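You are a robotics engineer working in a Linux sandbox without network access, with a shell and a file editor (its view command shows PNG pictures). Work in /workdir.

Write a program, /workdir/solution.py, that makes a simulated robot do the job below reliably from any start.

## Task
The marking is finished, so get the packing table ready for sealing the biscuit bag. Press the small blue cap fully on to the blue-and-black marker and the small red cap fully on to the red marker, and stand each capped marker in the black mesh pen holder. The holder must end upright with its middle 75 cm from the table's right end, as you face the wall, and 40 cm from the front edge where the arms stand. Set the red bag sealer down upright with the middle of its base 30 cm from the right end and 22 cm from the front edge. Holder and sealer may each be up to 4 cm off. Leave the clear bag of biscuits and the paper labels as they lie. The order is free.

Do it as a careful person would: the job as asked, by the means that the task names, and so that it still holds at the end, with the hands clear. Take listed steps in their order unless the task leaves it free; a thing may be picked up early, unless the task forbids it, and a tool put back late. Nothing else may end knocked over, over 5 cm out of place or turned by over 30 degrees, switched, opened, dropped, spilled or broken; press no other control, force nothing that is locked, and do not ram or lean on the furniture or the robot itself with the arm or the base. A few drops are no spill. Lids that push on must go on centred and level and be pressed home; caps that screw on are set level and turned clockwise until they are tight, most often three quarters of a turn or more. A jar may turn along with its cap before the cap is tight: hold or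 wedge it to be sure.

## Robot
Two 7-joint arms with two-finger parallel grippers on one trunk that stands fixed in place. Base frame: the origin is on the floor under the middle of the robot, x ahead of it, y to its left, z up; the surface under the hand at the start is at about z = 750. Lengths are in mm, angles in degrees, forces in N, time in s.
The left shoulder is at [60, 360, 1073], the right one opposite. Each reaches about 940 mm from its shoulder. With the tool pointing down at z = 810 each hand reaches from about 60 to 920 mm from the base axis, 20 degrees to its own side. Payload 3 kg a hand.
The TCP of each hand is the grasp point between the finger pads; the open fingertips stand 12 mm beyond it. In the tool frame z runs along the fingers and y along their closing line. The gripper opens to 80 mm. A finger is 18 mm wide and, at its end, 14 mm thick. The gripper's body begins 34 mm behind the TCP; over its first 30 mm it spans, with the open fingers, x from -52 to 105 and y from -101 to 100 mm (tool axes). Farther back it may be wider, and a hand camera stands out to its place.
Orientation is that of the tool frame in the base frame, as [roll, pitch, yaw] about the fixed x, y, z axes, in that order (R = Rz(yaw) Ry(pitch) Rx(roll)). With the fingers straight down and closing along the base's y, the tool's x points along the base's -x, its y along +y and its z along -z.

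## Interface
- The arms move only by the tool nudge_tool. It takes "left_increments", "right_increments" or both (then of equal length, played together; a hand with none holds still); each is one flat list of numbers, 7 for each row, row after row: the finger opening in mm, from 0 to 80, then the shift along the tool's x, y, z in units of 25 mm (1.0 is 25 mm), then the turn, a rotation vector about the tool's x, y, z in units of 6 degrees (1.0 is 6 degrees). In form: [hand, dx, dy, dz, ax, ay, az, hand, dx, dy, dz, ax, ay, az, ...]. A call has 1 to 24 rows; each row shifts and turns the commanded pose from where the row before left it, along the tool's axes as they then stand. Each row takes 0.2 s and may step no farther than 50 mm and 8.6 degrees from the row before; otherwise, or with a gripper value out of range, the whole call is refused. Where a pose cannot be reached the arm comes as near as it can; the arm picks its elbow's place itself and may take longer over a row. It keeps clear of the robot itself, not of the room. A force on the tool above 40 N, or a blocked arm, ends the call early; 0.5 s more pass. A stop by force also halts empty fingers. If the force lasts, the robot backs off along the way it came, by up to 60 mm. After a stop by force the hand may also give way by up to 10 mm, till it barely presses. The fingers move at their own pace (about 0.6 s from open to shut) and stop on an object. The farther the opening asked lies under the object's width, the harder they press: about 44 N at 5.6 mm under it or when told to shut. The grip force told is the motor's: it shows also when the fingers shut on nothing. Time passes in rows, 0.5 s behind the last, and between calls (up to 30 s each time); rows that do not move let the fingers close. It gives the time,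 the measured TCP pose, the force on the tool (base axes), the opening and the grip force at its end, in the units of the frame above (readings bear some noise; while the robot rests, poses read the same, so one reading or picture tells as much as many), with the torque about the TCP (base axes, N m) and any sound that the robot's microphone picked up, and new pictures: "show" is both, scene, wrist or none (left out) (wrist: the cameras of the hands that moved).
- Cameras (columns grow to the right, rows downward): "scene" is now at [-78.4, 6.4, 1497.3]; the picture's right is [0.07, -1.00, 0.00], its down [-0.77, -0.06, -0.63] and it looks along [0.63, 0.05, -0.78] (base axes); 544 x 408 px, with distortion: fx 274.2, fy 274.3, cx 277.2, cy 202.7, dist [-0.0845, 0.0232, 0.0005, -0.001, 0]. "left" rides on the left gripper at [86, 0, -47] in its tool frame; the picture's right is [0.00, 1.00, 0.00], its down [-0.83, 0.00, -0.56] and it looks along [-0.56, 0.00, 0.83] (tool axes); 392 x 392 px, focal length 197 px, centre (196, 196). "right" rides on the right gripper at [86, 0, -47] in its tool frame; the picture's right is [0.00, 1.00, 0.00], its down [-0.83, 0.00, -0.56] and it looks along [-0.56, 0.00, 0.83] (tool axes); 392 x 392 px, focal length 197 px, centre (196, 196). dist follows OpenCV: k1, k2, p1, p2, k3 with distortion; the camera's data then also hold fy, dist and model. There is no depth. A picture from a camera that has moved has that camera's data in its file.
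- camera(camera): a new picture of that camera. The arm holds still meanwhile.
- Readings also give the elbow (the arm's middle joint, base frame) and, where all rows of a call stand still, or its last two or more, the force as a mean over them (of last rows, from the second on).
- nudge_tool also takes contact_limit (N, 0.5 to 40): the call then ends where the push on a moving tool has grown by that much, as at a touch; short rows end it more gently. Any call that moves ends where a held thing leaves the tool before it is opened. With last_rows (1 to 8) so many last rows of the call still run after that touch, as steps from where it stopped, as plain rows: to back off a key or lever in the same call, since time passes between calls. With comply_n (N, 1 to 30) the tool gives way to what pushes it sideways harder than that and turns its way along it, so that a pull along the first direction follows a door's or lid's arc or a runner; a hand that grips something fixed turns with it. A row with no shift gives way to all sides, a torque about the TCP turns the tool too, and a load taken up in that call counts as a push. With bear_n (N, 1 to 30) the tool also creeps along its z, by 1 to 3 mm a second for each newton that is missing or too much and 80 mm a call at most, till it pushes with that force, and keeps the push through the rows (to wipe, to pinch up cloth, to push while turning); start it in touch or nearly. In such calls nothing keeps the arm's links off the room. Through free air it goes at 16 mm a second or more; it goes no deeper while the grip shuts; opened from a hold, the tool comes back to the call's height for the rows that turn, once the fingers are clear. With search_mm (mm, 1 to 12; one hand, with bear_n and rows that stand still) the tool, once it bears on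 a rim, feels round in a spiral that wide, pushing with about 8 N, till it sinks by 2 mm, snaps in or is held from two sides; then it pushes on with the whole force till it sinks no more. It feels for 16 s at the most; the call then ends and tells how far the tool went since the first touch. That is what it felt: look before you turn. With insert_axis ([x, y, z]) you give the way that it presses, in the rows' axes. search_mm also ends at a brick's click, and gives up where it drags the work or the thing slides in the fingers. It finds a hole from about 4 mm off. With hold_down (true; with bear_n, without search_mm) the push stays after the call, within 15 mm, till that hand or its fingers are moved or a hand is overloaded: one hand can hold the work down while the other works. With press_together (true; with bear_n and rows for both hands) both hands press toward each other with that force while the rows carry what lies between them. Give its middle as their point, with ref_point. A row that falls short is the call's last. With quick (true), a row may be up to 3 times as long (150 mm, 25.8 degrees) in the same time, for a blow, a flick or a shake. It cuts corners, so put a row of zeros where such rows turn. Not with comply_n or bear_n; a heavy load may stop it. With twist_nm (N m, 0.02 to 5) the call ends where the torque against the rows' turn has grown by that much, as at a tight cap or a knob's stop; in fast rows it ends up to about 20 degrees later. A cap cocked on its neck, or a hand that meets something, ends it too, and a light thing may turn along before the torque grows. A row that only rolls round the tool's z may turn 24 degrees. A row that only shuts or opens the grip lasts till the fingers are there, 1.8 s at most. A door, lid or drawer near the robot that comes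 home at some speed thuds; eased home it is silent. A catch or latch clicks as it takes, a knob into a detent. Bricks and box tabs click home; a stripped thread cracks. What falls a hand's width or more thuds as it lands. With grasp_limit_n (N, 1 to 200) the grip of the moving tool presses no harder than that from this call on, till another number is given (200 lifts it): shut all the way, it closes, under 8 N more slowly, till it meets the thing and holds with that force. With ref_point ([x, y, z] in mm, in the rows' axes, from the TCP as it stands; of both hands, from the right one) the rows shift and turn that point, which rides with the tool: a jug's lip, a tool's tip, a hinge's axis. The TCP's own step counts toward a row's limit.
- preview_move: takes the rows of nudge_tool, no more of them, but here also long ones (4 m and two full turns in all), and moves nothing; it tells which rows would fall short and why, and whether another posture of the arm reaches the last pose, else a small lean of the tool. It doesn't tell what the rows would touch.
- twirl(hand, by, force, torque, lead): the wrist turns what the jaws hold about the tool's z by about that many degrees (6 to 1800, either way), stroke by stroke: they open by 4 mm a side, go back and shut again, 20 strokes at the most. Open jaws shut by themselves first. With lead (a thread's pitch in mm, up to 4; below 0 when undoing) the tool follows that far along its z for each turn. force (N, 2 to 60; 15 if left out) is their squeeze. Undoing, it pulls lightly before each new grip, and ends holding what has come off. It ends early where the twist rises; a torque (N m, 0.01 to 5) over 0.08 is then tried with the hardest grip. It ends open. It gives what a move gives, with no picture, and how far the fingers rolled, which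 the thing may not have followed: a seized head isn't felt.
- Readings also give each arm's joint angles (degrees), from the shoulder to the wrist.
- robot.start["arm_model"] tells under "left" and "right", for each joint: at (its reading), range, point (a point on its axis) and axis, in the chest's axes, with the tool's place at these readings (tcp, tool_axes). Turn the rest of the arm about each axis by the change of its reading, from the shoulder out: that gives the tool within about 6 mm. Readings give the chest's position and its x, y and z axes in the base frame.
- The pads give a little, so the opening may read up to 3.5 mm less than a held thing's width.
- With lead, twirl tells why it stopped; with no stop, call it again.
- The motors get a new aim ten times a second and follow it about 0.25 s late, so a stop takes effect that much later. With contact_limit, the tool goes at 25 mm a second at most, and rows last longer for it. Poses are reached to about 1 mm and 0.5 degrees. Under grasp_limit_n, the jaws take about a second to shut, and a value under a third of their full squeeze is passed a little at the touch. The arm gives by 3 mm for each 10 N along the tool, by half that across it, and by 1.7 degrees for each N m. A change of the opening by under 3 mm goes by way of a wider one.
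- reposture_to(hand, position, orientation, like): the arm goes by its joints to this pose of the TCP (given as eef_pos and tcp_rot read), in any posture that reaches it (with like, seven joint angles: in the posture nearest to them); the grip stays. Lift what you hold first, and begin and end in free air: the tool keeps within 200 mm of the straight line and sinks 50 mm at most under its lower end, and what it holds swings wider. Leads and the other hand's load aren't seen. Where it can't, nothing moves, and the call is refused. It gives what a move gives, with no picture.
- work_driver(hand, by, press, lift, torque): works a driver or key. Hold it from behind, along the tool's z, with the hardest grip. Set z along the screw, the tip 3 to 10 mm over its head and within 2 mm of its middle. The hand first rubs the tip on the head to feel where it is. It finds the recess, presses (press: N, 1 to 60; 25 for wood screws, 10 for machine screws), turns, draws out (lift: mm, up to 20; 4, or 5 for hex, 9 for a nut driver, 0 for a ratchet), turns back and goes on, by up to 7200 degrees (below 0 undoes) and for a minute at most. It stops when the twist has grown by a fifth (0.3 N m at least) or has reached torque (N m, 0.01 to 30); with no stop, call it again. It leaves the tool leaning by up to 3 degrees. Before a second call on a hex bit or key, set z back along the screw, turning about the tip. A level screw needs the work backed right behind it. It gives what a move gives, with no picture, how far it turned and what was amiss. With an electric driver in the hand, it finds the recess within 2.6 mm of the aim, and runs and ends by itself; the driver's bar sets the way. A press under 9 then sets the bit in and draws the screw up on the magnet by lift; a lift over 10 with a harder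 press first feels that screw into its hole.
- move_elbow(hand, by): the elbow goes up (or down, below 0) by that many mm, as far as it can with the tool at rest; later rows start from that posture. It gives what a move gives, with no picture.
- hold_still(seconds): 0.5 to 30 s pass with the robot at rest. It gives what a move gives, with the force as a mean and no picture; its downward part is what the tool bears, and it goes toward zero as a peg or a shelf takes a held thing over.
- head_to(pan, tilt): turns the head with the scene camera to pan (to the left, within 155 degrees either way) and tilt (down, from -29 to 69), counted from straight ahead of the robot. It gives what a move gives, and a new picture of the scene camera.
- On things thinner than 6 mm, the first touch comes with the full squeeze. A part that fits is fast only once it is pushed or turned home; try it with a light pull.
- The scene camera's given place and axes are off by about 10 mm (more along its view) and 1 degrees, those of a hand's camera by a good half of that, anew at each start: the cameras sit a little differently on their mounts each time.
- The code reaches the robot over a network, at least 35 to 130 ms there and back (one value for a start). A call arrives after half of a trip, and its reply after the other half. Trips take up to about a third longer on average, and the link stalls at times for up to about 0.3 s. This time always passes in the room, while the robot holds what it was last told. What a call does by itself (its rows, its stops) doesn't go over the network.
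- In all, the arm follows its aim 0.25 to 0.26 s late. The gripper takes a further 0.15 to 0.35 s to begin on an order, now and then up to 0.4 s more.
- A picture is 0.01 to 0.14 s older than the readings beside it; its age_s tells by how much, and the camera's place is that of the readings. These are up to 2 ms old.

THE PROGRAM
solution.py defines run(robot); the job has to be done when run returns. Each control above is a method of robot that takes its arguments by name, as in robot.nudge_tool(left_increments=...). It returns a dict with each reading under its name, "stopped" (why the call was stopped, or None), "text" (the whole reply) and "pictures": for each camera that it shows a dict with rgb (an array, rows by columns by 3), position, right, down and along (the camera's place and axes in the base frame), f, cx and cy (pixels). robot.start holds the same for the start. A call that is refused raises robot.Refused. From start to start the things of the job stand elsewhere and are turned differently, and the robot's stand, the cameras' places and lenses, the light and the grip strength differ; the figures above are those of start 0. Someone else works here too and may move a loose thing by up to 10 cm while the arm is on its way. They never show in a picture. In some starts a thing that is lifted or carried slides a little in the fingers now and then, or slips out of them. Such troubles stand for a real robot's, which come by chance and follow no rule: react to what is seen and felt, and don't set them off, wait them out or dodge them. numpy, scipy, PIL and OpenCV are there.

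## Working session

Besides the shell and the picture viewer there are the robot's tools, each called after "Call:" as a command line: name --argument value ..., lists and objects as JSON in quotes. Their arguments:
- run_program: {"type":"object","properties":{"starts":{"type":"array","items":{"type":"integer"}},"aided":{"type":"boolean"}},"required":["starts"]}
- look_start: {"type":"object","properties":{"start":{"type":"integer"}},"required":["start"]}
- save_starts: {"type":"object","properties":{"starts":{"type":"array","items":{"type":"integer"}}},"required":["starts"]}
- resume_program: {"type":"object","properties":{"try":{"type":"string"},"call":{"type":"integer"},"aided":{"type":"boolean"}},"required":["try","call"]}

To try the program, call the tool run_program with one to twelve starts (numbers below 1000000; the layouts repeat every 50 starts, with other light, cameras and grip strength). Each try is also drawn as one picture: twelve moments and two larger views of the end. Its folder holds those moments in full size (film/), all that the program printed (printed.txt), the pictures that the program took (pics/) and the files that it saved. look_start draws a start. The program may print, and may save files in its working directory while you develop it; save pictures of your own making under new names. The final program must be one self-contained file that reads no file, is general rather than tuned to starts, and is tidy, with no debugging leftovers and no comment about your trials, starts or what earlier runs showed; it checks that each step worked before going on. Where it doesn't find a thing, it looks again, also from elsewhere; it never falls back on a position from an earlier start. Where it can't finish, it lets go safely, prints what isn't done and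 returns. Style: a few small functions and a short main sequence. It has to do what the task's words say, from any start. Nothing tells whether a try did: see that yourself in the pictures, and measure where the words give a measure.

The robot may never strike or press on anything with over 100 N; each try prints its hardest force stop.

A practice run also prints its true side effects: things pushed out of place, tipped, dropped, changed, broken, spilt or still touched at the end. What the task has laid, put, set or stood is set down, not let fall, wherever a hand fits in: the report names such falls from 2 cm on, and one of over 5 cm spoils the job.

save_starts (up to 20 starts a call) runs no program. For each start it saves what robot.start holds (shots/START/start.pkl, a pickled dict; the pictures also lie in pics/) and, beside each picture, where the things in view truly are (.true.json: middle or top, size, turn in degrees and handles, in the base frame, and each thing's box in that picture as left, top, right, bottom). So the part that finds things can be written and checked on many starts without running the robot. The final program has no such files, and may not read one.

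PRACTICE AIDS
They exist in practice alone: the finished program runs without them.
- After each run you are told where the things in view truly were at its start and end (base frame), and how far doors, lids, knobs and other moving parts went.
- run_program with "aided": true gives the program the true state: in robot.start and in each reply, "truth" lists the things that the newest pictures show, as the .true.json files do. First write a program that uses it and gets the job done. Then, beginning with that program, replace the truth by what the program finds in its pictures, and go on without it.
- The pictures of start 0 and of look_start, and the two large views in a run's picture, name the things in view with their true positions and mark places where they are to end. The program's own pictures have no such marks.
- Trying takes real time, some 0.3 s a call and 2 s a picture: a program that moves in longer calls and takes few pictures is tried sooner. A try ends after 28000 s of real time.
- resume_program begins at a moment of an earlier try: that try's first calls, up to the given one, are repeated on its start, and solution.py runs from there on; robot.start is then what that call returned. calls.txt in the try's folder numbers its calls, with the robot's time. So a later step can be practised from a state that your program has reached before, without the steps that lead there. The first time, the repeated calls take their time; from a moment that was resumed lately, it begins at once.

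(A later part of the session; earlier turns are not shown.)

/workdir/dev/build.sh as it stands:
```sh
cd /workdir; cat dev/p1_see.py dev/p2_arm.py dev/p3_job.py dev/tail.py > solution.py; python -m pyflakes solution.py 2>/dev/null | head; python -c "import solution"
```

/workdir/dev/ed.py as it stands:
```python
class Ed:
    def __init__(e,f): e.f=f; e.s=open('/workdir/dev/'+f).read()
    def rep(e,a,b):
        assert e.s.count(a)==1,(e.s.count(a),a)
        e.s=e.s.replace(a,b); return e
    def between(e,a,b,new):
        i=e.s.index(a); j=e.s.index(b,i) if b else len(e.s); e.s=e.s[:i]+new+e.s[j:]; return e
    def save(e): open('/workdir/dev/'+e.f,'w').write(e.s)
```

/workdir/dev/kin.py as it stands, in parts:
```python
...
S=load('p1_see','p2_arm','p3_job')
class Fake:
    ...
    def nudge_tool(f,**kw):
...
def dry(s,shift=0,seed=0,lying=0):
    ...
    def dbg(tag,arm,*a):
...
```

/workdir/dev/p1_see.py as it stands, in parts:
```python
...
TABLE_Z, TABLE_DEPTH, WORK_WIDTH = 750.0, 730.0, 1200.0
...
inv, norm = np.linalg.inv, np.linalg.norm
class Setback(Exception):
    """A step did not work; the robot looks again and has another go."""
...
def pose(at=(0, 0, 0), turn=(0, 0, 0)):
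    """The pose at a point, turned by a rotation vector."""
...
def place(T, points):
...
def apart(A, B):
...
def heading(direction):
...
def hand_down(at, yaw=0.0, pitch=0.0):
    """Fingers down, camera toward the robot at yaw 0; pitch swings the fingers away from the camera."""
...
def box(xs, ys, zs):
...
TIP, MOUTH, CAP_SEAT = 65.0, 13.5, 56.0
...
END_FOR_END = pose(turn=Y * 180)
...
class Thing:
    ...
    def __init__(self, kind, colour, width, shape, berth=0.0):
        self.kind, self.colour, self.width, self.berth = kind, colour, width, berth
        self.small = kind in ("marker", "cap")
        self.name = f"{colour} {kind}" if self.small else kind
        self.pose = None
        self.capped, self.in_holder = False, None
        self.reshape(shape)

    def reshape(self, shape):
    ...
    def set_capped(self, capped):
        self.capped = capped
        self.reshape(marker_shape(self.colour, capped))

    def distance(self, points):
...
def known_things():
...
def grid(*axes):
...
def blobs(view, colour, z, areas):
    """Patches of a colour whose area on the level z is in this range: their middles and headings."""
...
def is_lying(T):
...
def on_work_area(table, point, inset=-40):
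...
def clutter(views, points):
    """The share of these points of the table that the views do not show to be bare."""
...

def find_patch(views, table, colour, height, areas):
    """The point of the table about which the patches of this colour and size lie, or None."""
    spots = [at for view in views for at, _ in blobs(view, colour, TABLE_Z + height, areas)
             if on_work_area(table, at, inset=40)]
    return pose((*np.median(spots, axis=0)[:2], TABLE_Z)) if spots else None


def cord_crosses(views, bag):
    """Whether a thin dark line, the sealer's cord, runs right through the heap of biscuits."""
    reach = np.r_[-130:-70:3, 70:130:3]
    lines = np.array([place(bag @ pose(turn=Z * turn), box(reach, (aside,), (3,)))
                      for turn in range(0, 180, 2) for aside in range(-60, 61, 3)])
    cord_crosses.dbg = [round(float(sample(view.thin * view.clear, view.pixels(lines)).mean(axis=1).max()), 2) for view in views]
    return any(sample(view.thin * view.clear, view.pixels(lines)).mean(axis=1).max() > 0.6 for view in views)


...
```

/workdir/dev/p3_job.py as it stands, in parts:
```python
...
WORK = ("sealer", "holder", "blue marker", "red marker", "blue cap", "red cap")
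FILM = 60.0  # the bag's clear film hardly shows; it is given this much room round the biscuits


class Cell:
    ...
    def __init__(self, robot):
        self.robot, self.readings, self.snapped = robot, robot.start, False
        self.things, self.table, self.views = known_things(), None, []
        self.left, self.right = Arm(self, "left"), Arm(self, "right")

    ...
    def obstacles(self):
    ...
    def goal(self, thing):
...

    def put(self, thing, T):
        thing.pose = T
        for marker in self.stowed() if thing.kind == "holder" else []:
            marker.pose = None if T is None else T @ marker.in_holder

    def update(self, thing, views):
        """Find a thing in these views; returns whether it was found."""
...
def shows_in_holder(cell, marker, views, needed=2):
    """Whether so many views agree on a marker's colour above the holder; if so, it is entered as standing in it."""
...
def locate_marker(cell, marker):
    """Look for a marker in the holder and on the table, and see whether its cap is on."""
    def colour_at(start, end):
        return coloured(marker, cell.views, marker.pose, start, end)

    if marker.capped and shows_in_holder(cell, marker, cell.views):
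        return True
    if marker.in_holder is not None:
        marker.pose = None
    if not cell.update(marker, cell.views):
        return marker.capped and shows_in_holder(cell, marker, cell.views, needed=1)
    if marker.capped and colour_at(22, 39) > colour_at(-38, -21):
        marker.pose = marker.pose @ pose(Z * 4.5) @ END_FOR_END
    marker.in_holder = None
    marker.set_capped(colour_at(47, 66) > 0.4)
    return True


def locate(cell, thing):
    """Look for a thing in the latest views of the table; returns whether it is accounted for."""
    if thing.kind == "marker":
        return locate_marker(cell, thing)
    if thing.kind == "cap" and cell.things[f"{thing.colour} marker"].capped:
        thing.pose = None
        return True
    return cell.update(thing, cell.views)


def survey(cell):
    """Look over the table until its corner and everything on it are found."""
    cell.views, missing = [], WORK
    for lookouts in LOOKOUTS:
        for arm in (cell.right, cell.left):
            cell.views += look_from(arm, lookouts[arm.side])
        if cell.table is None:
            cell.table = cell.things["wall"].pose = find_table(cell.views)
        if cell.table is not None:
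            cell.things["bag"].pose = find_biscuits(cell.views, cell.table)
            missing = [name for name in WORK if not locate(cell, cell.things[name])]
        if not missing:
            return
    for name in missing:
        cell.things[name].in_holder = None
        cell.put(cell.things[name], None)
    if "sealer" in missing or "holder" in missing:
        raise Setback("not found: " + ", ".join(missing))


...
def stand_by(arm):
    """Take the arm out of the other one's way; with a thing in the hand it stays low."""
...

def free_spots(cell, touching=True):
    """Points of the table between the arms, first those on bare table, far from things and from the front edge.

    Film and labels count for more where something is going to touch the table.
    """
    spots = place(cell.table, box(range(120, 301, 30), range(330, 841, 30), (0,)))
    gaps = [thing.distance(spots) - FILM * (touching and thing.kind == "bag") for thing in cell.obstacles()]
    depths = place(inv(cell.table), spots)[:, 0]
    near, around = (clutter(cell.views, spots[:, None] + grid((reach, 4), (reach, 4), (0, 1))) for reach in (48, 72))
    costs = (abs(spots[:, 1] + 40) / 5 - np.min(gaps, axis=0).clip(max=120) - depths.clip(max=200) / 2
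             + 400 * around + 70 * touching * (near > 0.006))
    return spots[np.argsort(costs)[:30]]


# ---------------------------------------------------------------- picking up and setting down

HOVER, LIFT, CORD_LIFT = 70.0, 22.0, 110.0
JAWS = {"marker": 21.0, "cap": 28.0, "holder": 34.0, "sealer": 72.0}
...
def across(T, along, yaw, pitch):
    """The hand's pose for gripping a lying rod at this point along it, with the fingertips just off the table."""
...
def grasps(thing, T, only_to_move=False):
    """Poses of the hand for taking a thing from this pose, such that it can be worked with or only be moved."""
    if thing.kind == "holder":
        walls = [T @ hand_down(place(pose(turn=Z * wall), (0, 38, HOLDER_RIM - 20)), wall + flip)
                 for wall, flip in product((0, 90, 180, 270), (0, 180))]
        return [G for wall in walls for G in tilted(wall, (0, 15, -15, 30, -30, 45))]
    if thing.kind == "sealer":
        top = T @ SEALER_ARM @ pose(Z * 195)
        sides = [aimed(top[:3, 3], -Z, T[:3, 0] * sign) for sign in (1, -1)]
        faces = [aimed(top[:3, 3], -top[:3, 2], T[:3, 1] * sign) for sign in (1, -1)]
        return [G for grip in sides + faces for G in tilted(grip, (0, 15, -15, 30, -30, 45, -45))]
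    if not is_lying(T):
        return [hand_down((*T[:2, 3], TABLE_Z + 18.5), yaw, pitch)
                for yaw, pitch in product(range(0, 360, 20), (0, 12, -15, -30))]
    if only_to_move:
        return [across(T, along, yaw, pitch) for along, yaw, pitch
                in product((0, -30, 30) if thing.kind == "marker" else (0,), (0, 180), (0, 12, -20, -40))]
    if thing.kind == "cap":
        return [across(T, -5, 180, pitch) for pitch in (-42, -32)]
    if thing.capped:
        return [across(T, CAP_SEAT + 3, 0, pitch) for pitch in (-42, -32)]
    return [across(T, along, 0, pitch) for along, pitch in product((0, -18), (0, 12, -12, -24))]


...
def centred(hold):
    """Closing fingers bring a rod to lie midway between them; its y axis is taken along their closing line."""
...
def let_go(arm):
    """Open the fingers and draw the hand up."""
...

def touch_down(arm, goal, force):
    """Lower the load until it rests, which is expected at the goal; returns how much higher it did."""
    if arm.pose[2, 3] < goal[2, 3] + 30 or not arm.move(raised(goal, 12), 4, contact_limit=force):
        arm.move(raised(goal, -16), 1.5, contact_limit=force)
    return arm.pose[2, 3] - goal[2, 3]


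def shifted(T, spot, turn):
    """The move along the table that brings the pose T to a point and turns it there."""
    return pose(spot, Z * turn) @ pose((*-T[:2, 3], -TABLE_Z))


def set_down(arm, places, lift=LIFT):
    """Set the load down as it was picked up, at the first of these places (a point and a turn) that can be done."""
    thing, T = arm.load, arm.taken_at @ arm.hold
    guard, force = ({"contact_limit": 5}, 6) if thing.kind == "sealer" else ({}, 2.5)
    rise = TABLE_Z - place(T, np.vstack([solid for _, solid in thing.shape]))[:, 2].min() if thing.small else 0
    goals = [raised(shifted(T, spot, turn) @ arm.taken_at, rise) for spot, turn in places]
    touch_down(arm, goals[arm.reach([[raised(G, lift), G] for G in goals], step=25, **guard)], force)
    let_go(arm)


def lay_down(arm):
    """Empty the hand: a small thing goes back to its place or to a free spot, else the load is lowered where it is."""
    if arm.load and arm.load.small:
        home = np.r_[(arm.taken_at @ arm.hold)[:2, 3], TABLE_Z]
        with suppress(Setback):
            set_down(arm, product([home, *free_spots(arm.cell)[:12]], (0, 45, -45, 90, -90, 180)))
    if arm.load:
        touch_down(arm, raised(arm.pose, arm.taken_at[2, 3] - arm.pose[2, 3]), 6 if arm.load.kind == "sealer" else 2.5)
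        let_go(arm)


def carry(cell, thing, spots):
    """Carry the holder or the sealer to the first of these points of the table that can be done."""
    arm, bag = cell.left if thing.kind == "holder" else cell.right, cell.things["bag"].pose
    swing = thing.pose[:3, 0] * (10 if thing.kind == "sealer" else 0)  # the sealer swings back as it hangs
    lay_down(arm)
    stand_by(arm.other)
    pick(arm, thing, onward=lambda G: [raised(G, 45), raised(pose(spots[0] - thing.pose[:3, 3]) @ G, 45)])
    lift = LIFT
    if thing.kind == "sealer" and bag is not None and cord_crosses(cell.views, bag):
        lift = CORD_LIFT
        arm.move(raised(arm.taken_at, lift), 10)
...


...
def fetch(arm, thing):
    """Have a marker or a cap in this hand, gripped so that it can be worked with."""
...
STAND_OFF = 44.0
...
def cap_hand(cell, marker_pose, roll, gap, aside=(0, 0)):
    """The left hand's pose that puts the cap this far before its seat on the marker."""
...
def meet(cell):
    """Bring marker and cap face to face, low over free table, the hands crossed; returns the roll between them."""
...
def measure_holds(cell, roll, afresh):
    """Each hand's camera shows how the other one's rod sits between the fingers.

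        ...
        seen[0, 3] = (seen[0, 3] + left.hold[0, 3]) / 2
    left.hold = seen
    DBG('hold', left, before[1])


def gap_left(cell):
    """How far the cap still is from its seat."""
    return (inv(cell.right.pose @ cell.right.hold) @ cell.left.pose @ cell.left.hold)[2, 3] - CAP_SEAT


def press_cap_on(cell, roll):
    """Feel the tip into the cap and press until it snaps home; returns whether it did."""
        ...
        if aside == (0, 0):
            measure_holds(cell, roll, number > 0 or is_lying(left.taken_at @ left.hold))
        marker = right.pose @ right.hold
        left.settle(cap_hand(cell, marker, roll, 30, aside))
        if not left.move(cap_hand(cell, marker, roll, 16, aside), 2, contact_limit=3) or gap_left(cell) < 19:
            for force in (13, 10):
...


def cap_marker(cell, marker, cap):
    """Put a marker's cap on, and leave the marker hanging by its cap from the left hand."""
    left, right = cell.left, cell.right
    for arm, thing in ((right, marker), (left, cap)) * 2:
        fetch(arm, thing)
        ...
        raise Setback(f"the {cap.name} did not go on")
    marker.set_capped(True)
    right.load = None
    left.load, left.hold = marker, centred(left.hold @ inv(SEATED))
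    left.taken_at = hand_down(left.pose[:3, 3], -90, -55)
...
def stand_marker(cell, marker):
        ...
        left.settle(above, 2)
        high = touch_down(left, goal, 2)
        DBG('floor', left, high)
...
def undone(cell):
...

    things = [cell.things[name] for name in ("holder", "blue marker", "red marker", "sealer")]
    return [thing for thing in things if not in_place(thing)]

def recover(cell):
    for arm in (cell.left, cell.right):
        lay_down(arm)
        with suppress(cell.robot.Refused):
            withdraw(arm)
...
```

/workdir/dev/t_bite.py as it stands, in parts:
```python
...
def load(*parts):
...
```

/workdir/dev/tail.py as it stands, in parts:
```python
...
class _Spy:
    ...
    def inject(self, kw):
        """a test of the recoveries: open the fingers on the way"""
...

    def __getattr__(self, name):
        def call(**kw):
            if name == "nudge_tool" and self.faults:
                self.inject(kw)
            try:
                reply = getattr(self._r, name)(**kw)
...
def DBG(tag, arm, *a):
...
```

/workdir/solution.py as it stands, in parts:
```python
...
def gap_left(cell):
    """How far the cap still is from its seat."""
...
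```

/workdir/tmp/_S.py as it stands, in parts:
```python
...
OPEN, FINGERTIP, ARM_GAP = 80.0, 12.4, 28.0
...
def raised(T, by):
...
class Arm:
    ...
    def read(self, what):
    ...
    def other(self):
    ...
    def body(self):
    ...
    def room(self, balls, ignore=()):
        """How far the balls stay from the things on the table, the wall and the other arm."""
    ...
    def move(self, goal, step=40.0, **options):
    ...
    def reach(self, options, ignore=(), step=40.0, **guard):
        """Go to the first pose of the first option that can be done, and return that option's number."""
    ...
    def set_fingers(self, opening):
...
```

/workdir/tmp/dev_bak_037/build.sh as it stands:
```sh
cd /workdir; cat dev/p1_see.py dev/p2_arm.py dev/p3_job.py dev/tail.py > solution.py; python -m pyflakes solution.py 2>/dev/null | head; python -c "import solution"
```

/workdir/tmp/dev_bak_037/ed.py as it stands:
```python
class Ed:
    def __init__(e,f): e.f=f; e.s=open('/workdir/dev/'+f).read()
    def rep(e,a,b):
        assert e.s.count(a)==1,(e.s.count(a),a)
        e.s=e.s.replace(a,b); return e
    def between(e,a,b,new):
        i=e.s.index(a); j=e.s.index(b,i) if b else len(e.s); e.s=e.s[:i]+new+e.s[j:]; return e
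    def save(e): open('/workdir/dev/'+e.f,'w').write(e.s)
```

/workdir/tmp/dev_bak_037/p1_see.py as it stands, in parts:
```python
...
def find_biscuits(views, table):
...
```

```bash
cd /workdir && cat dev/kin.py; echo -----; cat dev/faults.py; echo ----; cat dev/t_label.py; echo
```

```text
"""kinematic dry run of the planner: python kin.py first last [shift seed lying]"""
from util import *
from scipy.spatial.transform import Rotation as Rot
import traceback
S=load('p1_see','p2_arm','p3_job')
class Fake:
    class Refused(Exception): pass
    def __init__(f,s,W):
        f.start=pickle.load(open(f'/workdir/shots/{s}/start.pkl','rb')); f.r=dict(f.start); f.r['text']='heard: snap'; f.rows=0; f.W=W
    def nudge_tool(f,**kw):
        f.r=dict(f.r); f.r['stopped']=None
        for arm in (f.cell.left,f.cell.right):
            rows=kw.get(arm.side+'_increments')
            if not rows: continue
            T=arm.pose; q=arm.read('joint angles')
            for row in np.reshape(rows,(-1,7)):
                assert S.norm(row[1:4])*25<=50.01 and S.norm(row[4:])*6<=8.6,row
                T=T@S.pose(row[1:4]*25,row[4:]*6); q2=arm.solve(T,q); f.rows+=1
                if q2 is None: f.bad.append((arm.side,T[:3,3].round(),q.round(),traceback.extract_stack()[-5].name)); q2=q
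                q=q2
            h=arm.side
            f.r[h+'_eef_pos']=T[:3,3]; f.r[h+'_tcp_rot']=Rot.from_matrix(T[:3,:3]).as_euler('xyz',True); f.r[h+'_joint angles']=q
            w=row[0]
            if w==0:
                near=[t for t in f.cell.things.values() if t.pose is not None and t.name in S.WORK]
                w=arm.load.width if arm.load else min(near,key=lambda t:t.distance(T[None,:3,3])[0]).width
            f.r[h+'_gripper_width']=w; f.r[h+'_force']=[0,0,-9]
        return f.r
    def reposture_to(f,hand,position,orientation,like):
        f.r=dict(f.r); arm=getattr(f.cell,hand); T=S.hand_down(position); q=np.array(like)
        q=arm.trace(S.glide(arm.chain(q)[0],T),q)[-1]
        f.r[hand+'_eef_pos']=position; f.r[hand+'_tcp_rot']=orientation; f.r[hand+'_joint angles']=q; return f.r
    def camera(f,camera): return {'pictures':{camera:None}}
def world(s,rng,shift,lying=0):
    T=truth(s); c=np.array(T['packing table']['top'])-[340,670,0]
    W={'table':S.pose(c),'bag':S.pose(c+[194,618,0])}
    for n in ('sealer','holder'):
        t=T[NAMES[n]]; W[n]=S.pose((*t['centre'][:2],750),S.Z*t['yaw'])
    W['red marker']=S.lying(c+[185,420,0],0); W['blue marker']=S.lying(c+[55,750,0],180)
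    W['red cap']=S.aimed(c+[220,470,13.5],-S.Z,S.X); W['blue cap']=S.aimed(c+[250,770,13.5],-S.Z,S.X)
    note=''; capped=set()
    if shift:
        th=S.known_things()
        for n in W:
            if n in th: th[n].pose=W[n]
        n=rng.choice(S.WORK[2:] if lying else S.WORK)
        if lying and 'marker' in n and rng.random()<.6: capped.add(n)
        while True:
            a=rng.uniform(0,6.3); d=np.array([np.cos(a),np.sin(a),0])*rng.uniform(.5,1)*shift
            P=S.pose(W[n][:3,3]+d,S.Z*rng.uniform(-30,30))@S.pose(-W[n][:3,3])@W[n]
            if lying: P=S.lying(P[:3,3],rng.uniform(0,360))
            pts=S.place(P,th[n].filling)
            if P[0,3]-c[0]>40 and all(th[m].distance(pts).min()>15 for m in W if m not in (n,'table')): break
        W[n]=P; note=f'{n} {(P[:2,3]-c[:2]).round()} {S.heading(P[:2,2]):.0f} {capped or ""}'
    return W,note,capped
def dry(s,shift=0,seed=0,lying=0):
    W,note,capped=world(s,np.random.default_rng(s+100*seed),shift,lying)
    f=Fake(s,W); f.bad=[]; notes=[]
    def dbg(tag,arm,*a):
        if tag=='cell': f.cell=arm
        if tag=='setback': notes.append(f"SB {a[0]} "+'>'.join(x.name for x in traceback.extract_tb(a[0].__traceback__)[1:]))
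    S.DBG=dbg
    S.find=lambda th,*a:S.on_table(th,th.pose) if th.pose is not None else W[th.name]
    S.find_table=lambda v:W['table']; S.find_biscuits=lambda *a:W['bag']
    S.Arm.view=lambda *a:types.SimpleNamespace(relative_to=lambda T:None); S.Arm.calibrate=lambda *a:None
    S.find_hold=lambda shape,views,hold,*a:hold; S.cord_crosses=lambda *a:s in (16,38)
    S.touch_down=lambda arm,goal,force:(arm.move(goal),0)[1]
    S.shows_in_holder=lambda cell,m,v,needed=2:m.in_holder is not None
    S.coloured=lambda t,*a:float(t.name in capped)
    S.clutter=lambda v,p:np.zeros(p.shape[:-2])
    def press(cell,roll):
        S.measure_holds(cell,roll,False); m=cell.right.pose@cell.right.hold
        cell.left.move(S.cap_hand(cell,m,roll,0)); notes.append((m[:3,3]-W['table'][:3,3]).round().astype(int).tolist()); return True
    S.press_cap_on=press
    if not hasattr(S,'_mh'): S._mh=S.make_handy
    S.make_handy=lambda arm,th:(notes.append('handy '+th.name),S._mh(arm,th))
    S.print=lambda *a:notes.append(' '.join(map(str,a)))
    t0=time.time()
    try: S.run(f)
    except Exception as e: notes.append('EXC '+repr(e)+' '+'>'.join(f'{x.name}:{x.lineno}' for x in traceback.extract_tb(e.__traceback__)[2:]))
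    print(s,note,notes[:6],notes[-1] if len(notes)>6 else '',f.rows,f'{time.time()-t0:.0f}s',f.bad[:1] or '',flush=True)
if __name__=='__main__':
    a=[int(x) for x in sys.argv[1:]]+[0,0,0]
    for s in range(a[0],a[1]): dry(s,a[2],a[3],a[4])
-----
"""python faults.py "{22:[('blue marker','stand_by',1)], ...}" : build solution.py with test faults"""
import sys,pickle,os
F={}
for s,plan in eval(sys.argv[1]).items():
    d=pickle.load(open(f'/workdir/shots/{s}/start.pkl','rb')); F[round(d["left_eef_pos"][0]+1000*round(d["right_eef_pos"][1]))]=plan
os.system('sh /workdir/dev/build.sh'); open('/workdir/solution.py','a').write(f'FAULTS = {F}\n')
----
"""cost of free spots near the label, on first surveys"""
from replay import *
class Done(BaseException): pass
def go(run):
    s=int(run.split('start')[-1])%50
    S=load('p1_see','p2_arm','p3_job','tail'); T=truth(s); c=np.array(T['packing table']['top'])-[340,670,0]
    def do(cell,thing):
        lab=np.array(T['sticky label']['centre']) if 'sticky label' in T else c+[220,857,0]
        lab[2]=750
        out=[]
        for p in (lab,c+[120,600,0],c+[300,880,0],c+[120,880,0],c+[130,330,0]):
            pts=p+S.grid((32,4),(32,4),(0,1))
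            b=np.array([S.sample(v.bare*v.clear,v.pixels(pts)) for v in cell.views]); cl=np.array([S.sample(v.clear,v.pixels(pts)) for v in cell.views])
            out.append((round(float(1-b.max(0).mean()),3),round(float((cl-b).sum()/cl.sum()),3)))
        sp=S.free_spots(cell); d=S.norm(sp[:,:2]-lab[:2],axis=1)
        for n in ('blue marker','blue cap'): cell.things[n].pose=None
        sp=S.free_spots(cell); d2=S.norm(sp[:,:2]-lab[:2],axis=1)
        print(run[12:],out,'dist to label:',d[:12].round().astype(int).tolist(),d2[:12].round().astype(int).tolist(),flush=True); raise Done
    S.do=do; S.DBG=lambda *a:None; S.SPY=S._Spy(Replay(run))
    try: S._run(S.SPY)
    except Done: pass
    except End as e: print(run,e)
runs=[r for g in sys.argv[3:] for r in sorted(glob.glob(g))]
for run in runs[int(sys.argv[1])::int(sys.argv[2])]: go(run)
```

View /workdir/start0/pics/000_scene.png

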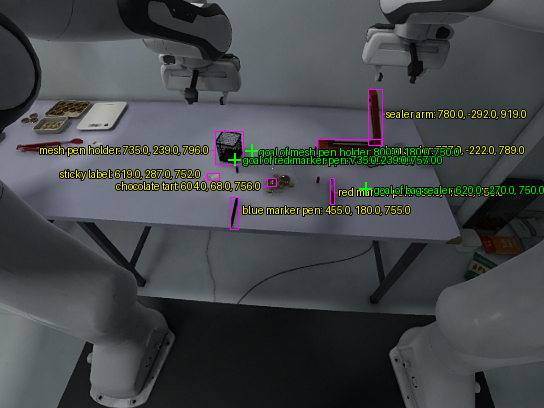

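```bash
cd /workdir; cat dev/t_green2.py; cat dev/util.py; cat dev/replay.py; ls runs | tail -30; ls runs/037_start41
```

```text
from util import *
S=load('p1_see','p2_arm','p3_job'); D=[]
for run,c,lab,pics in pickle.load(open('../tmp/green.pkl','rb')):
    V=[S.View(p,S.camera_pose(p)) for p in pics]; T=S.pose(c)
    sp=[(at-lab)[:2].round().astype(int).tolist() for v in V for at,_ in S.blobs(v,'green',752,(80,700)) if S.on_work_area(T,at,40)]
    P=S.find_patch(V,T,'green',2,(80,700)); d=None if P is None else P[:2,3]-lab[:2]; D.append(d)
    if d is None or S.norm(d)>30 or max(map(S.norm,sp))>45: print(run,d,sp)
print(len(D),np.percentile([d for d in D if d is not None],[0,50,100],axis=0))
import sys,pickle,glob,time,types,numpy as np,cv2
sys.path.insert(0,'/workdir')
from tools_truth import truth
np.set_printoptions(precision=1,suppress=True,linewidth=170)
def load(*parts):
    m=types.ModuleType('S'); src=''.join(open(f'/workdir/dev/{p}.py').read() for p in parts)
    open('/workdir/tmp/_S.py','w').write(src)
    exec(compile(src,'/workdir/tmp/_S.py','exec'),m.__dict__); return m
NAMES={'sealer':'bag sealer','holder':'mesh pen holder','blue marker':'blue marker pen','red marker':'red marker pen','blue cap':'blue marker cap','red cap':'red marker cap'}
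def draw(S,view,pic,items,sc=2):
    im=cv2.resize((255*(pic['rgb']/255.)**.7).astype(np.uint8)[...,::-1],None,fx=sc,fy=sc,interpolation=cv2.INTER_CUBIC)
    for shape,T in items:
        for tint,pts,nr in S.outline(view,shape,T):
            for p in view.pixels(S.place(T,pts)): cv2.circle(im,tuple(int(v) for v in (p+.5)*sc),1,(0,255,0),-1)
    return im
def tile(ims,cols,out):
    h=max(i.shape[0] for i in ims); w=max(i.shape[1] for i in ims)
    W=np.zeros((h*((len(ims)+cols-1)//cols),w*cols,3),np.uint8)
    for k,i in enumerate(ims): W[h*(k//cols):h*(k//cols)+i.shape[0],w*(k%cols):w*(k%cols)+i.shape[1]]=i
    cv2.imwrite(out,W)
from util import *
class End(BaseException): pass
class Replay:
    class Refused(Exception): pass
    def __init__(s,run):
        s.start,s.log=pickle.load(open(run+'/log.pkl','rb')); s.n=0
    def __getattr__(s,name):
        def call(**kw):
            if s.n>=len(s.log): raise End(f'log ends; next {name}')
            n,k,r=s.log[s.n]; s.n+=1
            if n!=name or set(k)!=set(kw): raise End(f'diverged at {s.n}: {n} {list(k)} vs {name} {list(kw)}')
            return r
        return call
def replay(run,patch=None):
    S=load('p1_see','p2_arm','p3_job','tail')
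    if patch: patch(S)
    S.SPY=S._Spy(Replay(run))
    try: S._run(S.SPY)
    except End as e: print(e)
    return S
if __name__=='__main__': replay(sys.argv[1])
035_start527361
035_start563630
035_start592207
035_start797686
035_start970300
035_start986468
036_start103379
036_start298565
036_start312732
036_start39639
036_start429701
036_start47483
036_start595972
036_start672366
036_start784203
036_start798410
037_start40
037_start41
037_start42
037_start43
037_start44
037_start45
037_start46
037_start47
037_start48
037_start49
038_start41
039_start41
040_start41
041_start41
calls.txt
film
film.png
pics
printed.txt
solution.py
```

```bash
cd /workdir/dev && cat > /tmp/e1.py <<'EOF'
import sys; sys.path.insert(0,'/workdir/dev')
from ed import Ed
e=Ed('p1_see.py')
e.between('def find_patch(','def cord_crosses','''def find_patches(views, table, colour, height, areas):
    """The points of the table at which the views show patches of this colour and size."""
    spots = [(*at[:2], TABLE_Z) for view in views for at, _ in blobs(view, colour, TABLE_Z + height, areas)
             if on_work_area(table, at, inset=40)]
    return np.reshape(spots, (-1, 3))


''')
e.rep('''        self.capped, self.in_holder = False, None
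''','''        self.capped = self.seated = False  # a marker's cap is on it; and it was heard to snap home
        self.in_holder = None
''')
e.rep('''        self.capped = capped
''','''        self.capped, self.seated = capped, self.seated and capped
''')
e.save()

e=Ed('p3_job.py')
e.rep('''FILM = 60.0  # the bag's clear film hardly shows; it is given this much room round the biscuits
''','''FILM = 60.0  # the bag's clear film hardly shows; it is given this much room round the biscuits
LABEL_ROOM = 170.0  # a marker that falls over should not reach a label
''')
e.rep('''        self.things, self.table, self.views = known_things(), None, []
''','''        self.things, self.table, self.views, self.labels = known_things(), None, [], np.zeros((0, 3))
''')
e.rep('''    def put(self, thing, T):
''','''    def near_labels(self, spots):
        """How far each of these points lies within the room that a label is given."""
        return LABEL_ROOM - cdist(spots, self.labels).min(axis=1, initial=LABEL_ROOM)

    def put(self, thing, T):
''')
e.between('    if marker.capped and shows_in_holder(cell, marker, cell.views):','def locate(cell','''    if marker.seated and shows_in_holder(cell, marker, cell.views):
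        return True
    if marker.in_holder is not None:
        marker.pose = None
    if not cell.update(marker, cell.views):
        return marker.seated and shows_in_holder(cell, marker, cell.views, needed=1)
    marker.in_holder = None
    marker.set_capped(colour_at(47, 66) > 0.4)
    if marker.capped and colour_at(22, 39) > colour_at(-38, -21):
        marker.pose = marker.pose @ pose(Z * 4.5) @ END_FOR_END
    return True


''')
e.rep('''            cell.things["bag"].pose = find_biscuits(cell.views, cell.table)
''','''            biscuits = find_patches(cell.views, cell.table, "yellow", 10, (80, 9000))
            cell.things["bag"].pose = pose(np.median(biscuits, axis=0)) if len(biscuits) else None
            cell.labels = find_patches(cell.views, cell.table, "green", 2, (80, 700))
''')
e.between('def free_spots(','# ---------------------------------------------------------------- picking','''def free_spots(cell, touching=True):
    """Points of the table between the arms, first those on bare table, far from things and from the front edge.

    The film counts for more where something is going to touch the table.
    """
    spots = place(cell.table, box(range(120, 301, 30), range(330, 841, 30), (0,)))
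    gaps = [thing.distance(spots) - FILM * (touching and thing.kind == "bag") for thing in cell.obstacles()]
    depths = place(inv(cell.table), spots)[:, 0]
    costs = (abs(spots[:, 1] + 40) / 5 - np.min(gaps, axis=0).clip(max=120) - depths.clip(max=200) / 2
             + 400 * clutter(cell.views, spots[:, None] + grid((72, 4), (72, 4), (0, 1))) + cell.near_labels(spots))
    return spots[np.argsort(costs)[:30]]


''')
e.rep('''    if thing.capped:
        return [across(T, CAP_SEAT + 3''','''    if thing.seated:
        return [across(T, CAP_SEAT + 3''')
e.between('def touch_down(','def shifted','''def touch_down(arm, goal):
    """Lower the load until it rests, which is expected at the goal; returns how much higher it did."""
    force = {"sealer": 6, "holder": 2.5}.get(arm.load.kind, 2)
    if arm.pose[2, 3] < goal[2, 3] + 30 or not arm.move(raised(goal, 12), 4, contact_limit=force):
        arm.move(raised(goal, -16), 1.5, contact_limit=force)
    return arm.pose[2, 3] - goal[2, 3]


''')
e.between('def set_down(','def carry','''def set_down(arm, places, lift=LIFT):
    """Set the load down as it was picked up, at the first of these places (a point and a turn) that can be done."""
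    thing, T = arm.load, arm.taken_at @ arm.hold
    rise = TABLE_Z - place(T, np.vstack([solid for _, solid in thing.shape]))[:, 2].min() if thing.small else 0
    goals = [raised(shifted(T, spot, turn) @ arm.taken_at, rise) for spot, turn in places]
    touch_down(arm, goals[arm.reach([[raised(G, lift), G] for G in goals], step=25, contact_limit=5)])
    let_go(arm)


def lay_down(arm):
    """Empty the hand: a small thing goes back to its place or to a free spot, else the load is lowered where it is."""
    if arm.load and arm.load.small:
        home = np.r_[(arm.taken_at @ arm.hold)[:2, 3], TABLE_Z]
        spots = [] if arm.cell.near_labels([home]).any() else [home]
        with suppress(Setback):
            set_down(arm, product([*spots, *free_spots(arm.cell)[:12]], (0, 45, -45, 90, -90, 180)))
    if arm.load:
        touch_down(arm, raised(arm.pose, arm.taken_at[2, 3] - arm.pose[2, 3]))
        let_go(arm)


''')
e.rep('touch_down(left, goal, 2)','touch_down(left, goal)')
e.rep('''    left.hold = seen
    DBG('hold', left, before[1])

''','''    left.hold = seen
    DBG('hold', left, before[1])


def bite(hold):
    """How far in from the edge of the fingertips a rod's axis runs."""
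    at, axis = hold[:3, 3], hold[:3, 2]
    return FINGERTIP * abs(axis[0]) + 8 * abs(axis[2]) - norm(np.cross(at, axis))

''')
e.rep('''            measure_holds(cell, roll, number > 0 or is_lying(left.taken_at @ left.hold))
''','''            measure_holds(cell, roll, number > 0 or is_lying(left.taken_at @ left.hold))
            if bite(right.hold) < 2.2:
                raise Setback(f"the {right.load.name} has slid too far out to be pressed on")
''')
e.rep('''def cap_marker(cell, marker, cap):
    """Put a marker's cap on, and leave the marker hanging by its cap from the left hand."""
    left, right = cell.left, cell.right
''','''def draw_cap_off(cell, marker, cap):
    """Take a cap that may be only loosely on into the left hand, so that it can be pressed on anew."""
    left, right = cell.left, cell.right
    fetch(right, marker)
    lay_down(left)
    stand_by(right)
    left.opening, left.hold = JAWS["cap"], centred(pose(Z * 5))
    roll = meet(cell)
    T = right.pose @ right.hold
    left.move(cap_hand(cell, T, roll, 3), 3, contact_limit=3)
    if left.set_fingers(0) > 0.5 * cap.width:
        left.load, left.taken_at = cap, hand_down(free_spots(cell)[0] + Z * CAP_GRIP)
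    left.move(cap_hand(cell, T, roll, STAND_OFF), 3)
    if left.load is not cap:
        raise Setback(f"the {cap.name} was missed")
    marker.set_capped(False)


def cap_marker(cell, marker, cap):
    """Put a marker's cap on, and leave the marker hanging by its cap from the left hand."""
    left, right = cell.left, cell.right
    if marker.capped:
        draw_cap_off(cell, marker, cap)
''')
e.rep('''    marker.set_capped(True)
    right.load = None
''','''    marker.set_capped(True)
    marker.seated, right.load = True, None
''')
e.rep('HOVER, LIFT, CORD_LIFT = 70.0, 22.0, 110.0','HOVER, LIFT, CORD_LIFT, CAP_GRIP = 70.0, 22.0, 110.0, 18.5')
e.rep('TABLE_Z + 18.5), yaw, pitch)','TABLE_Z + CAP_GRIP), yaw, pitch)')
e.rep('''    if thing.capped:
        fetch(cell.left, thing)''','''    if thing.seated:
        fetch(cell.left, thing)''')
e.rep('("holder", "blue marker", "red marker", "sealer")','("holder", "red marker", "blue marker", "sealer")')
e.rep('''def recover(cell):
    for arm in (cell.left, cell.right):
''','''def recover(cell):
    """Take both hands out of the way with nothing in them, an empty one first."""
    for arm in sorted((cell.left, cell.right), key=lambda arm: arm.load is not None):
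''')
e.save()
EOF
python /tmp/e1.py && sh build.sh && python - <<'EOF'
import re
s=open('/workdir/dev/kin.py').read()
s=s.replace("S.find_biscuits=lambda *a:W['bag']","S.find_patches=lambda v,t,colour,*a:np.array([W['bag'][:3,3] if colour=='yellow' else S.place(W['table'],(220,857,0))])")
s=s.replace("S.touch_down=lambda arm,goal,force:","S.touch_down=lambda arm,goal:")
s=s.replace("""            if w==0:
""","""            if w==0 and 'draw_cap_off' in [x.name for x in traceback.extract_stack()] and arm.side=='left' and f.cell.right.load and not arm.load and S.apart(T,f.cell.right.pose)<90: w=9.6
            if w==0:
""")
s=s.replace("""    def dbg(tag,arm,*a):
        if tag=='cell': f.cell=arm
""","""    def dbg(tag,arm,*a):
        if tag=='cell':
            f.cell=arm
            for n in capped:
                if s%2: arm.things[n].set_capped(True); arm.things[n].seated=True
""")
open('/workdir/dev/kin.py','w').write(s)
EOF
export OMP_NUM_THREADS=1 OPENBLAS_NUM_THREADS=1; ls ../shots | wc -l; (python kin.py 0 20 > ../tmp/k0.txt 2>&1 &) ; python kin.py 20 40 > ../tmp/k1.txt 2>&1; sleep 20; cat ../tmp/k0.txt ../tmp/k1.txt | cut -c1-200
```

```text
40
0  [[210, 420, 85], [210, 420, 85], 'The table is ready.']  606 10s 
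1  [[210, 420, 85], [210, 420, 85], 'The table is ready.']  645 11s 
2  [[180, 420, 85], [180, 420, 85], 'The table is ready.']  603 6s 
3  [[210, 420, 85], [210, 420, 85], 'The table is ready.']  604 7s 
4  [[210, 420, 85], [210, 420, 85], 'The table is ready.']  614 10s 
5  [[210, 420, 85], [210, 420, 85], 'The table is ready.']  616 11s 
6  [[180, 420, 85], [180, 420, 85], 'The table is ready.']  629 8s 
7  [[210, 420, 85], [210, 420, 85], 'The table is ready.']  647 8s 
8  [[210, 420, 85], [210, 420, 85], 'The table is ready.']  613 5s 
9  [[300, 690, 85], [120, 450, 85], 'The table is ready.']  637 8s 
10  [[180, 420, 85], [180, 420, 85], 'SB no clear way for the right arm do>stand_marker>stand_by>reach>plan', [180, 420, 85], 'The table is ready.']  975 25s [('right', array([ 480., -225., 1076.]), a
11  [[180, 420, 85], [180, 420, 85], 'The table is ready.']  611 14s 
12  [[150, 420, 85], [150, 420, 85], 'The table is ready.']  596 5s 
13  [[210, 420, 85], [210, 420, 85], 'The table is ready.']  606 6s 
14  [[150, 420, 85], [210, 450, 85], 'The table is ready.']  610 12s 
15  [[210, 420, 85], [210, 420, 85], 'The table is ready.']  614 9s 
16  [[210, 420, 85], [210, 420, 85], 'The table is ready.']  610 4s 
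17  [[210, 420, 85], [210, 420, 85], 'The table is ready.']  617 8s 
18  [[210, 420, 85], [300, 450, 85], 'The table is ready.']  599 10s 
19  [[210, 420, 85], [210, 420, 85], 'The table is ready.']  587 6s 
20  [[150, 420, 85], [150, 420, 85], 'The table is ready.']  609 15s 
21  [[210, 420, 85], [210, 420, 85], 'The table is ready.']  616 10s 
22  [[180, 420, 85], [180, 420, 85], 'The table is ready.']  634 11s 
23  [[180, 420, 85], [180, 420, 85], 'The table is ready.']  619 10s 
24  [[210, 420, 85], [210, 420, 85], 'The table is ready.']  614 10s 
25  [[210, 420, 85], [210, 420, 85], 'The table is ready.']  628 8s 
26  [[180, 420, 85], [180, 420, 85], 'The table is ready.']  619 4s 
27  [[180, 390, 85], [180, 390, 85], 'The table is ready.']  616 10s 
28  [[180, 420, 85], [180, 420, 85], 'The table is ready.']  598 5s 
29  [[180, 420, 85], [180, 420, 85], 'The table is ready.']  597 5s 
30  [[180, 420, 85], [150, 420, 85], 'The table is ready.']  599 14s 
31  [[270, 450, 85], [270, 450, 85], 'The table is ready.']  601 5s 
32  [[150, 450, 85], [150, 450, 85], 'The table is ready.']  635 8s 
33  [[210, 420, 85], [210, 420, 85], 'The table is ready.']  601 6s 
34  [[180, 420, 85], [180, 420, 85], 'The table is ready.']  610 12s 
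35  [[180, 420, 85], [180, 420, 85], 'The table is ready.']  614 6s 
36  [[270, 450, 85], [270, 450, 85], 'The table is ready.']  594 4s 
37  [[210, 420, 85], [210, 420, 85], 'The table is ready.']  607 6s 
38  [[210, 420, 85], [210, 420, 85], 'The table is ready.']  625 12s 
39  [[210, 420, 85], [210, 420, 85], 'The table is ready.']  590 4s 
```

```bash
cd /workdir/dev && export OMP_NUM_THREADS=1 OPENBLAS_NUM_THREADS=1; grep '^10 ' ../tmp/k0.txt; cat > /tmp/k10.py <<'EOF'
import sys; sys.path.insert(0,'/workdir/dev')
import kin
from kin import *
_sb=S.stand_by
def sb(arm):
    try: _sb(arm)
    except S.NoWay:
        print('q',arm.read('joint angles'),arm.pose,'other',arm.other.read('joint angles'),arm.other.pose, 'present',arm.room(arm.body()))
        for t in arm.cell.obstacles(): print(t.name,t.pose[:3,3],S.heading(t.pose[:2,0]),(t.distance(arm.body()[:,:3])-arm.body()[:,3]).min())
        print(arm.model['range'])
        raise
    print(arm.side,arm.read('joint angles'))
S.stand_by=sb
dry(10)
EOF
python /tmp/k10.py
```

```text
10  [[180, 420, 85], [180, 420, 85], 'SB no clear way for the right arm do>stand_marker>stand_by>reach>plan', [180, 420, 85], 'The table is ready.']  975 25s [('right', array([ 480., -225., 1076.]), array([-143.,   22.,  156.,  143.,   14.,   54.,  -84.]), 'withdraw')]
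right [  7.3 -16.6 -11.4 131.9  -3.6  64.4 -47.1]
left [  0.4 -16.1  -5.  131.8  -1.5  64.3 -48.7]
right [-21.9  16.3  14.9 144.3 -12.1  20.3 -41.2]
right [-21.9  16.3  14.9 144.3 -12.1  20.3 -41.2]
right [-144.1   20.7  142.6  131.5  -13.7   65.6  -38.8]
left [-40.1 -19.3  32.3 131.6  11.4  65.4 -59. ]
right [-137.3  -22.6  137.9  142.2   37.1   25.3  -76.5]
right [-137.3  -22.6  137.9  142.2   37.1   25.3  -76.5]
q [-135.9   -1.5  151.1  149.1   43.4   31.3 -112.6] [[   0.    -1.    -0.   480. ]
 [  -0.9   -0.     0.4 -225. ]
 [  -0.4    0.    -0.9  888.7]
 [   0.     0.     0.     1. ]] other [ -7.   51.7  54.1 121.  -18.7  -0.6  43.9] [[  -1.    -0.     0.   480. ]
 [  -0.     0.7   -0.7 -156.9]
 [  -0.    -0.7   -0.7  878.1]
 [   0.     0.     0.     1. ]] present -6.474758805649643
sealer [ 687. -262.  750.] -68.0 64.00920579555188
holder [700. 130. 750.] -117.0 348.2193585686536
red marker [689.7 161.8 818.6] 168.45791952196274 409.75386326496914
bag [494.  -2. 750.] 0.0 186.83689994335782
wall [ 300. -620.  750.] 0.0 448.0000000000001
[[-164.  164.]
 [ -99.   99.]
 [-164.  164.]
 [   6.  174.]
 [-164.  164.]
 [ -33.  179.]
 [-209.  119.]]
left [  1.1 -16.2  -5.6 131.8  -1.9  64.3 -48.4]
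right [ 27.9  18.5 -28.9 143.4  24.2  22.  -67.4]
right [ 27.9  18.5 -28.9 143.4  24.2  22.  -67.4]
right [ -4.5 -16.2  -0.4 131.9  -0.2  64.1 -49.7]
left [  4.8 -16.2  -9.  131.8  -2.8  64.3 -47.7]
10  [[180, 420, 85], [180, 420, 85], 'SB no clear way for the right arm do>stand_marker>sb>stand_by>reach>plan', [180, 420, 85], 'The table is ready.']  975 25s [('right', array([ 480., -225., 1076.]), array([-143.,   22.,  156.,  143.,   14.,   54.,  -84.]), 'withdraw')]
```

```bash
cd /workdir/dev && python - <<'EOF'
from ed import Ed
e=Ed('tail.py')
e.rep('''    def __getattr__(self, name):
        def call(**kw):
            if name == "nudge_tool" and self.faults:
                self.inject(kw)
''','''    def half(self, kw):
        """a test: one hand loses its thing in the press"""
        _, side, force = self.faults.pop(0)
        print(len(self.log) + 1, "FAULT half", side, force)
        r = self._r.nudge_tool(**dict(kw, contact_limit=force))
        self.cell.readings = r
        print("gap", gap_left(self.cell), [l for l in r["text"].splitlines() if "heard" in l])
        rows = np.zeros((13, 7))
        rows[:8, 0] = 24
        rows[5:8, 3] = -0.5
        return {side + "_increments": rows.ravel().tolist()}

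    def __getattr__(self, name):
        def call(**kw):
            if name == "nudge_tool" and self.faults and self.faults[0][0] == "half":
                if kw.get("contact_limit") == 13 and (len(self.faults[0]) == 3):
                    kw = self.half(kw)
            elif name == "nudge_tool" and self.faults:
                self.inject(kw)
''')
e.save()
EOF
python faults.py "{0:[('half','left',4)], 3:[('half','right',4)], 5:[('half','left',13)], 7:[('half','right',13)]}"; tail -3 ../solution.py
```

```text
FAULTS = {}
FAULTS = {-264405: [('half', 'left', 4)], -151369: [('half', 'right', 4)], -113442: [('half', 'left', 13)], -245452: [('half', 'right', 13)]}
```

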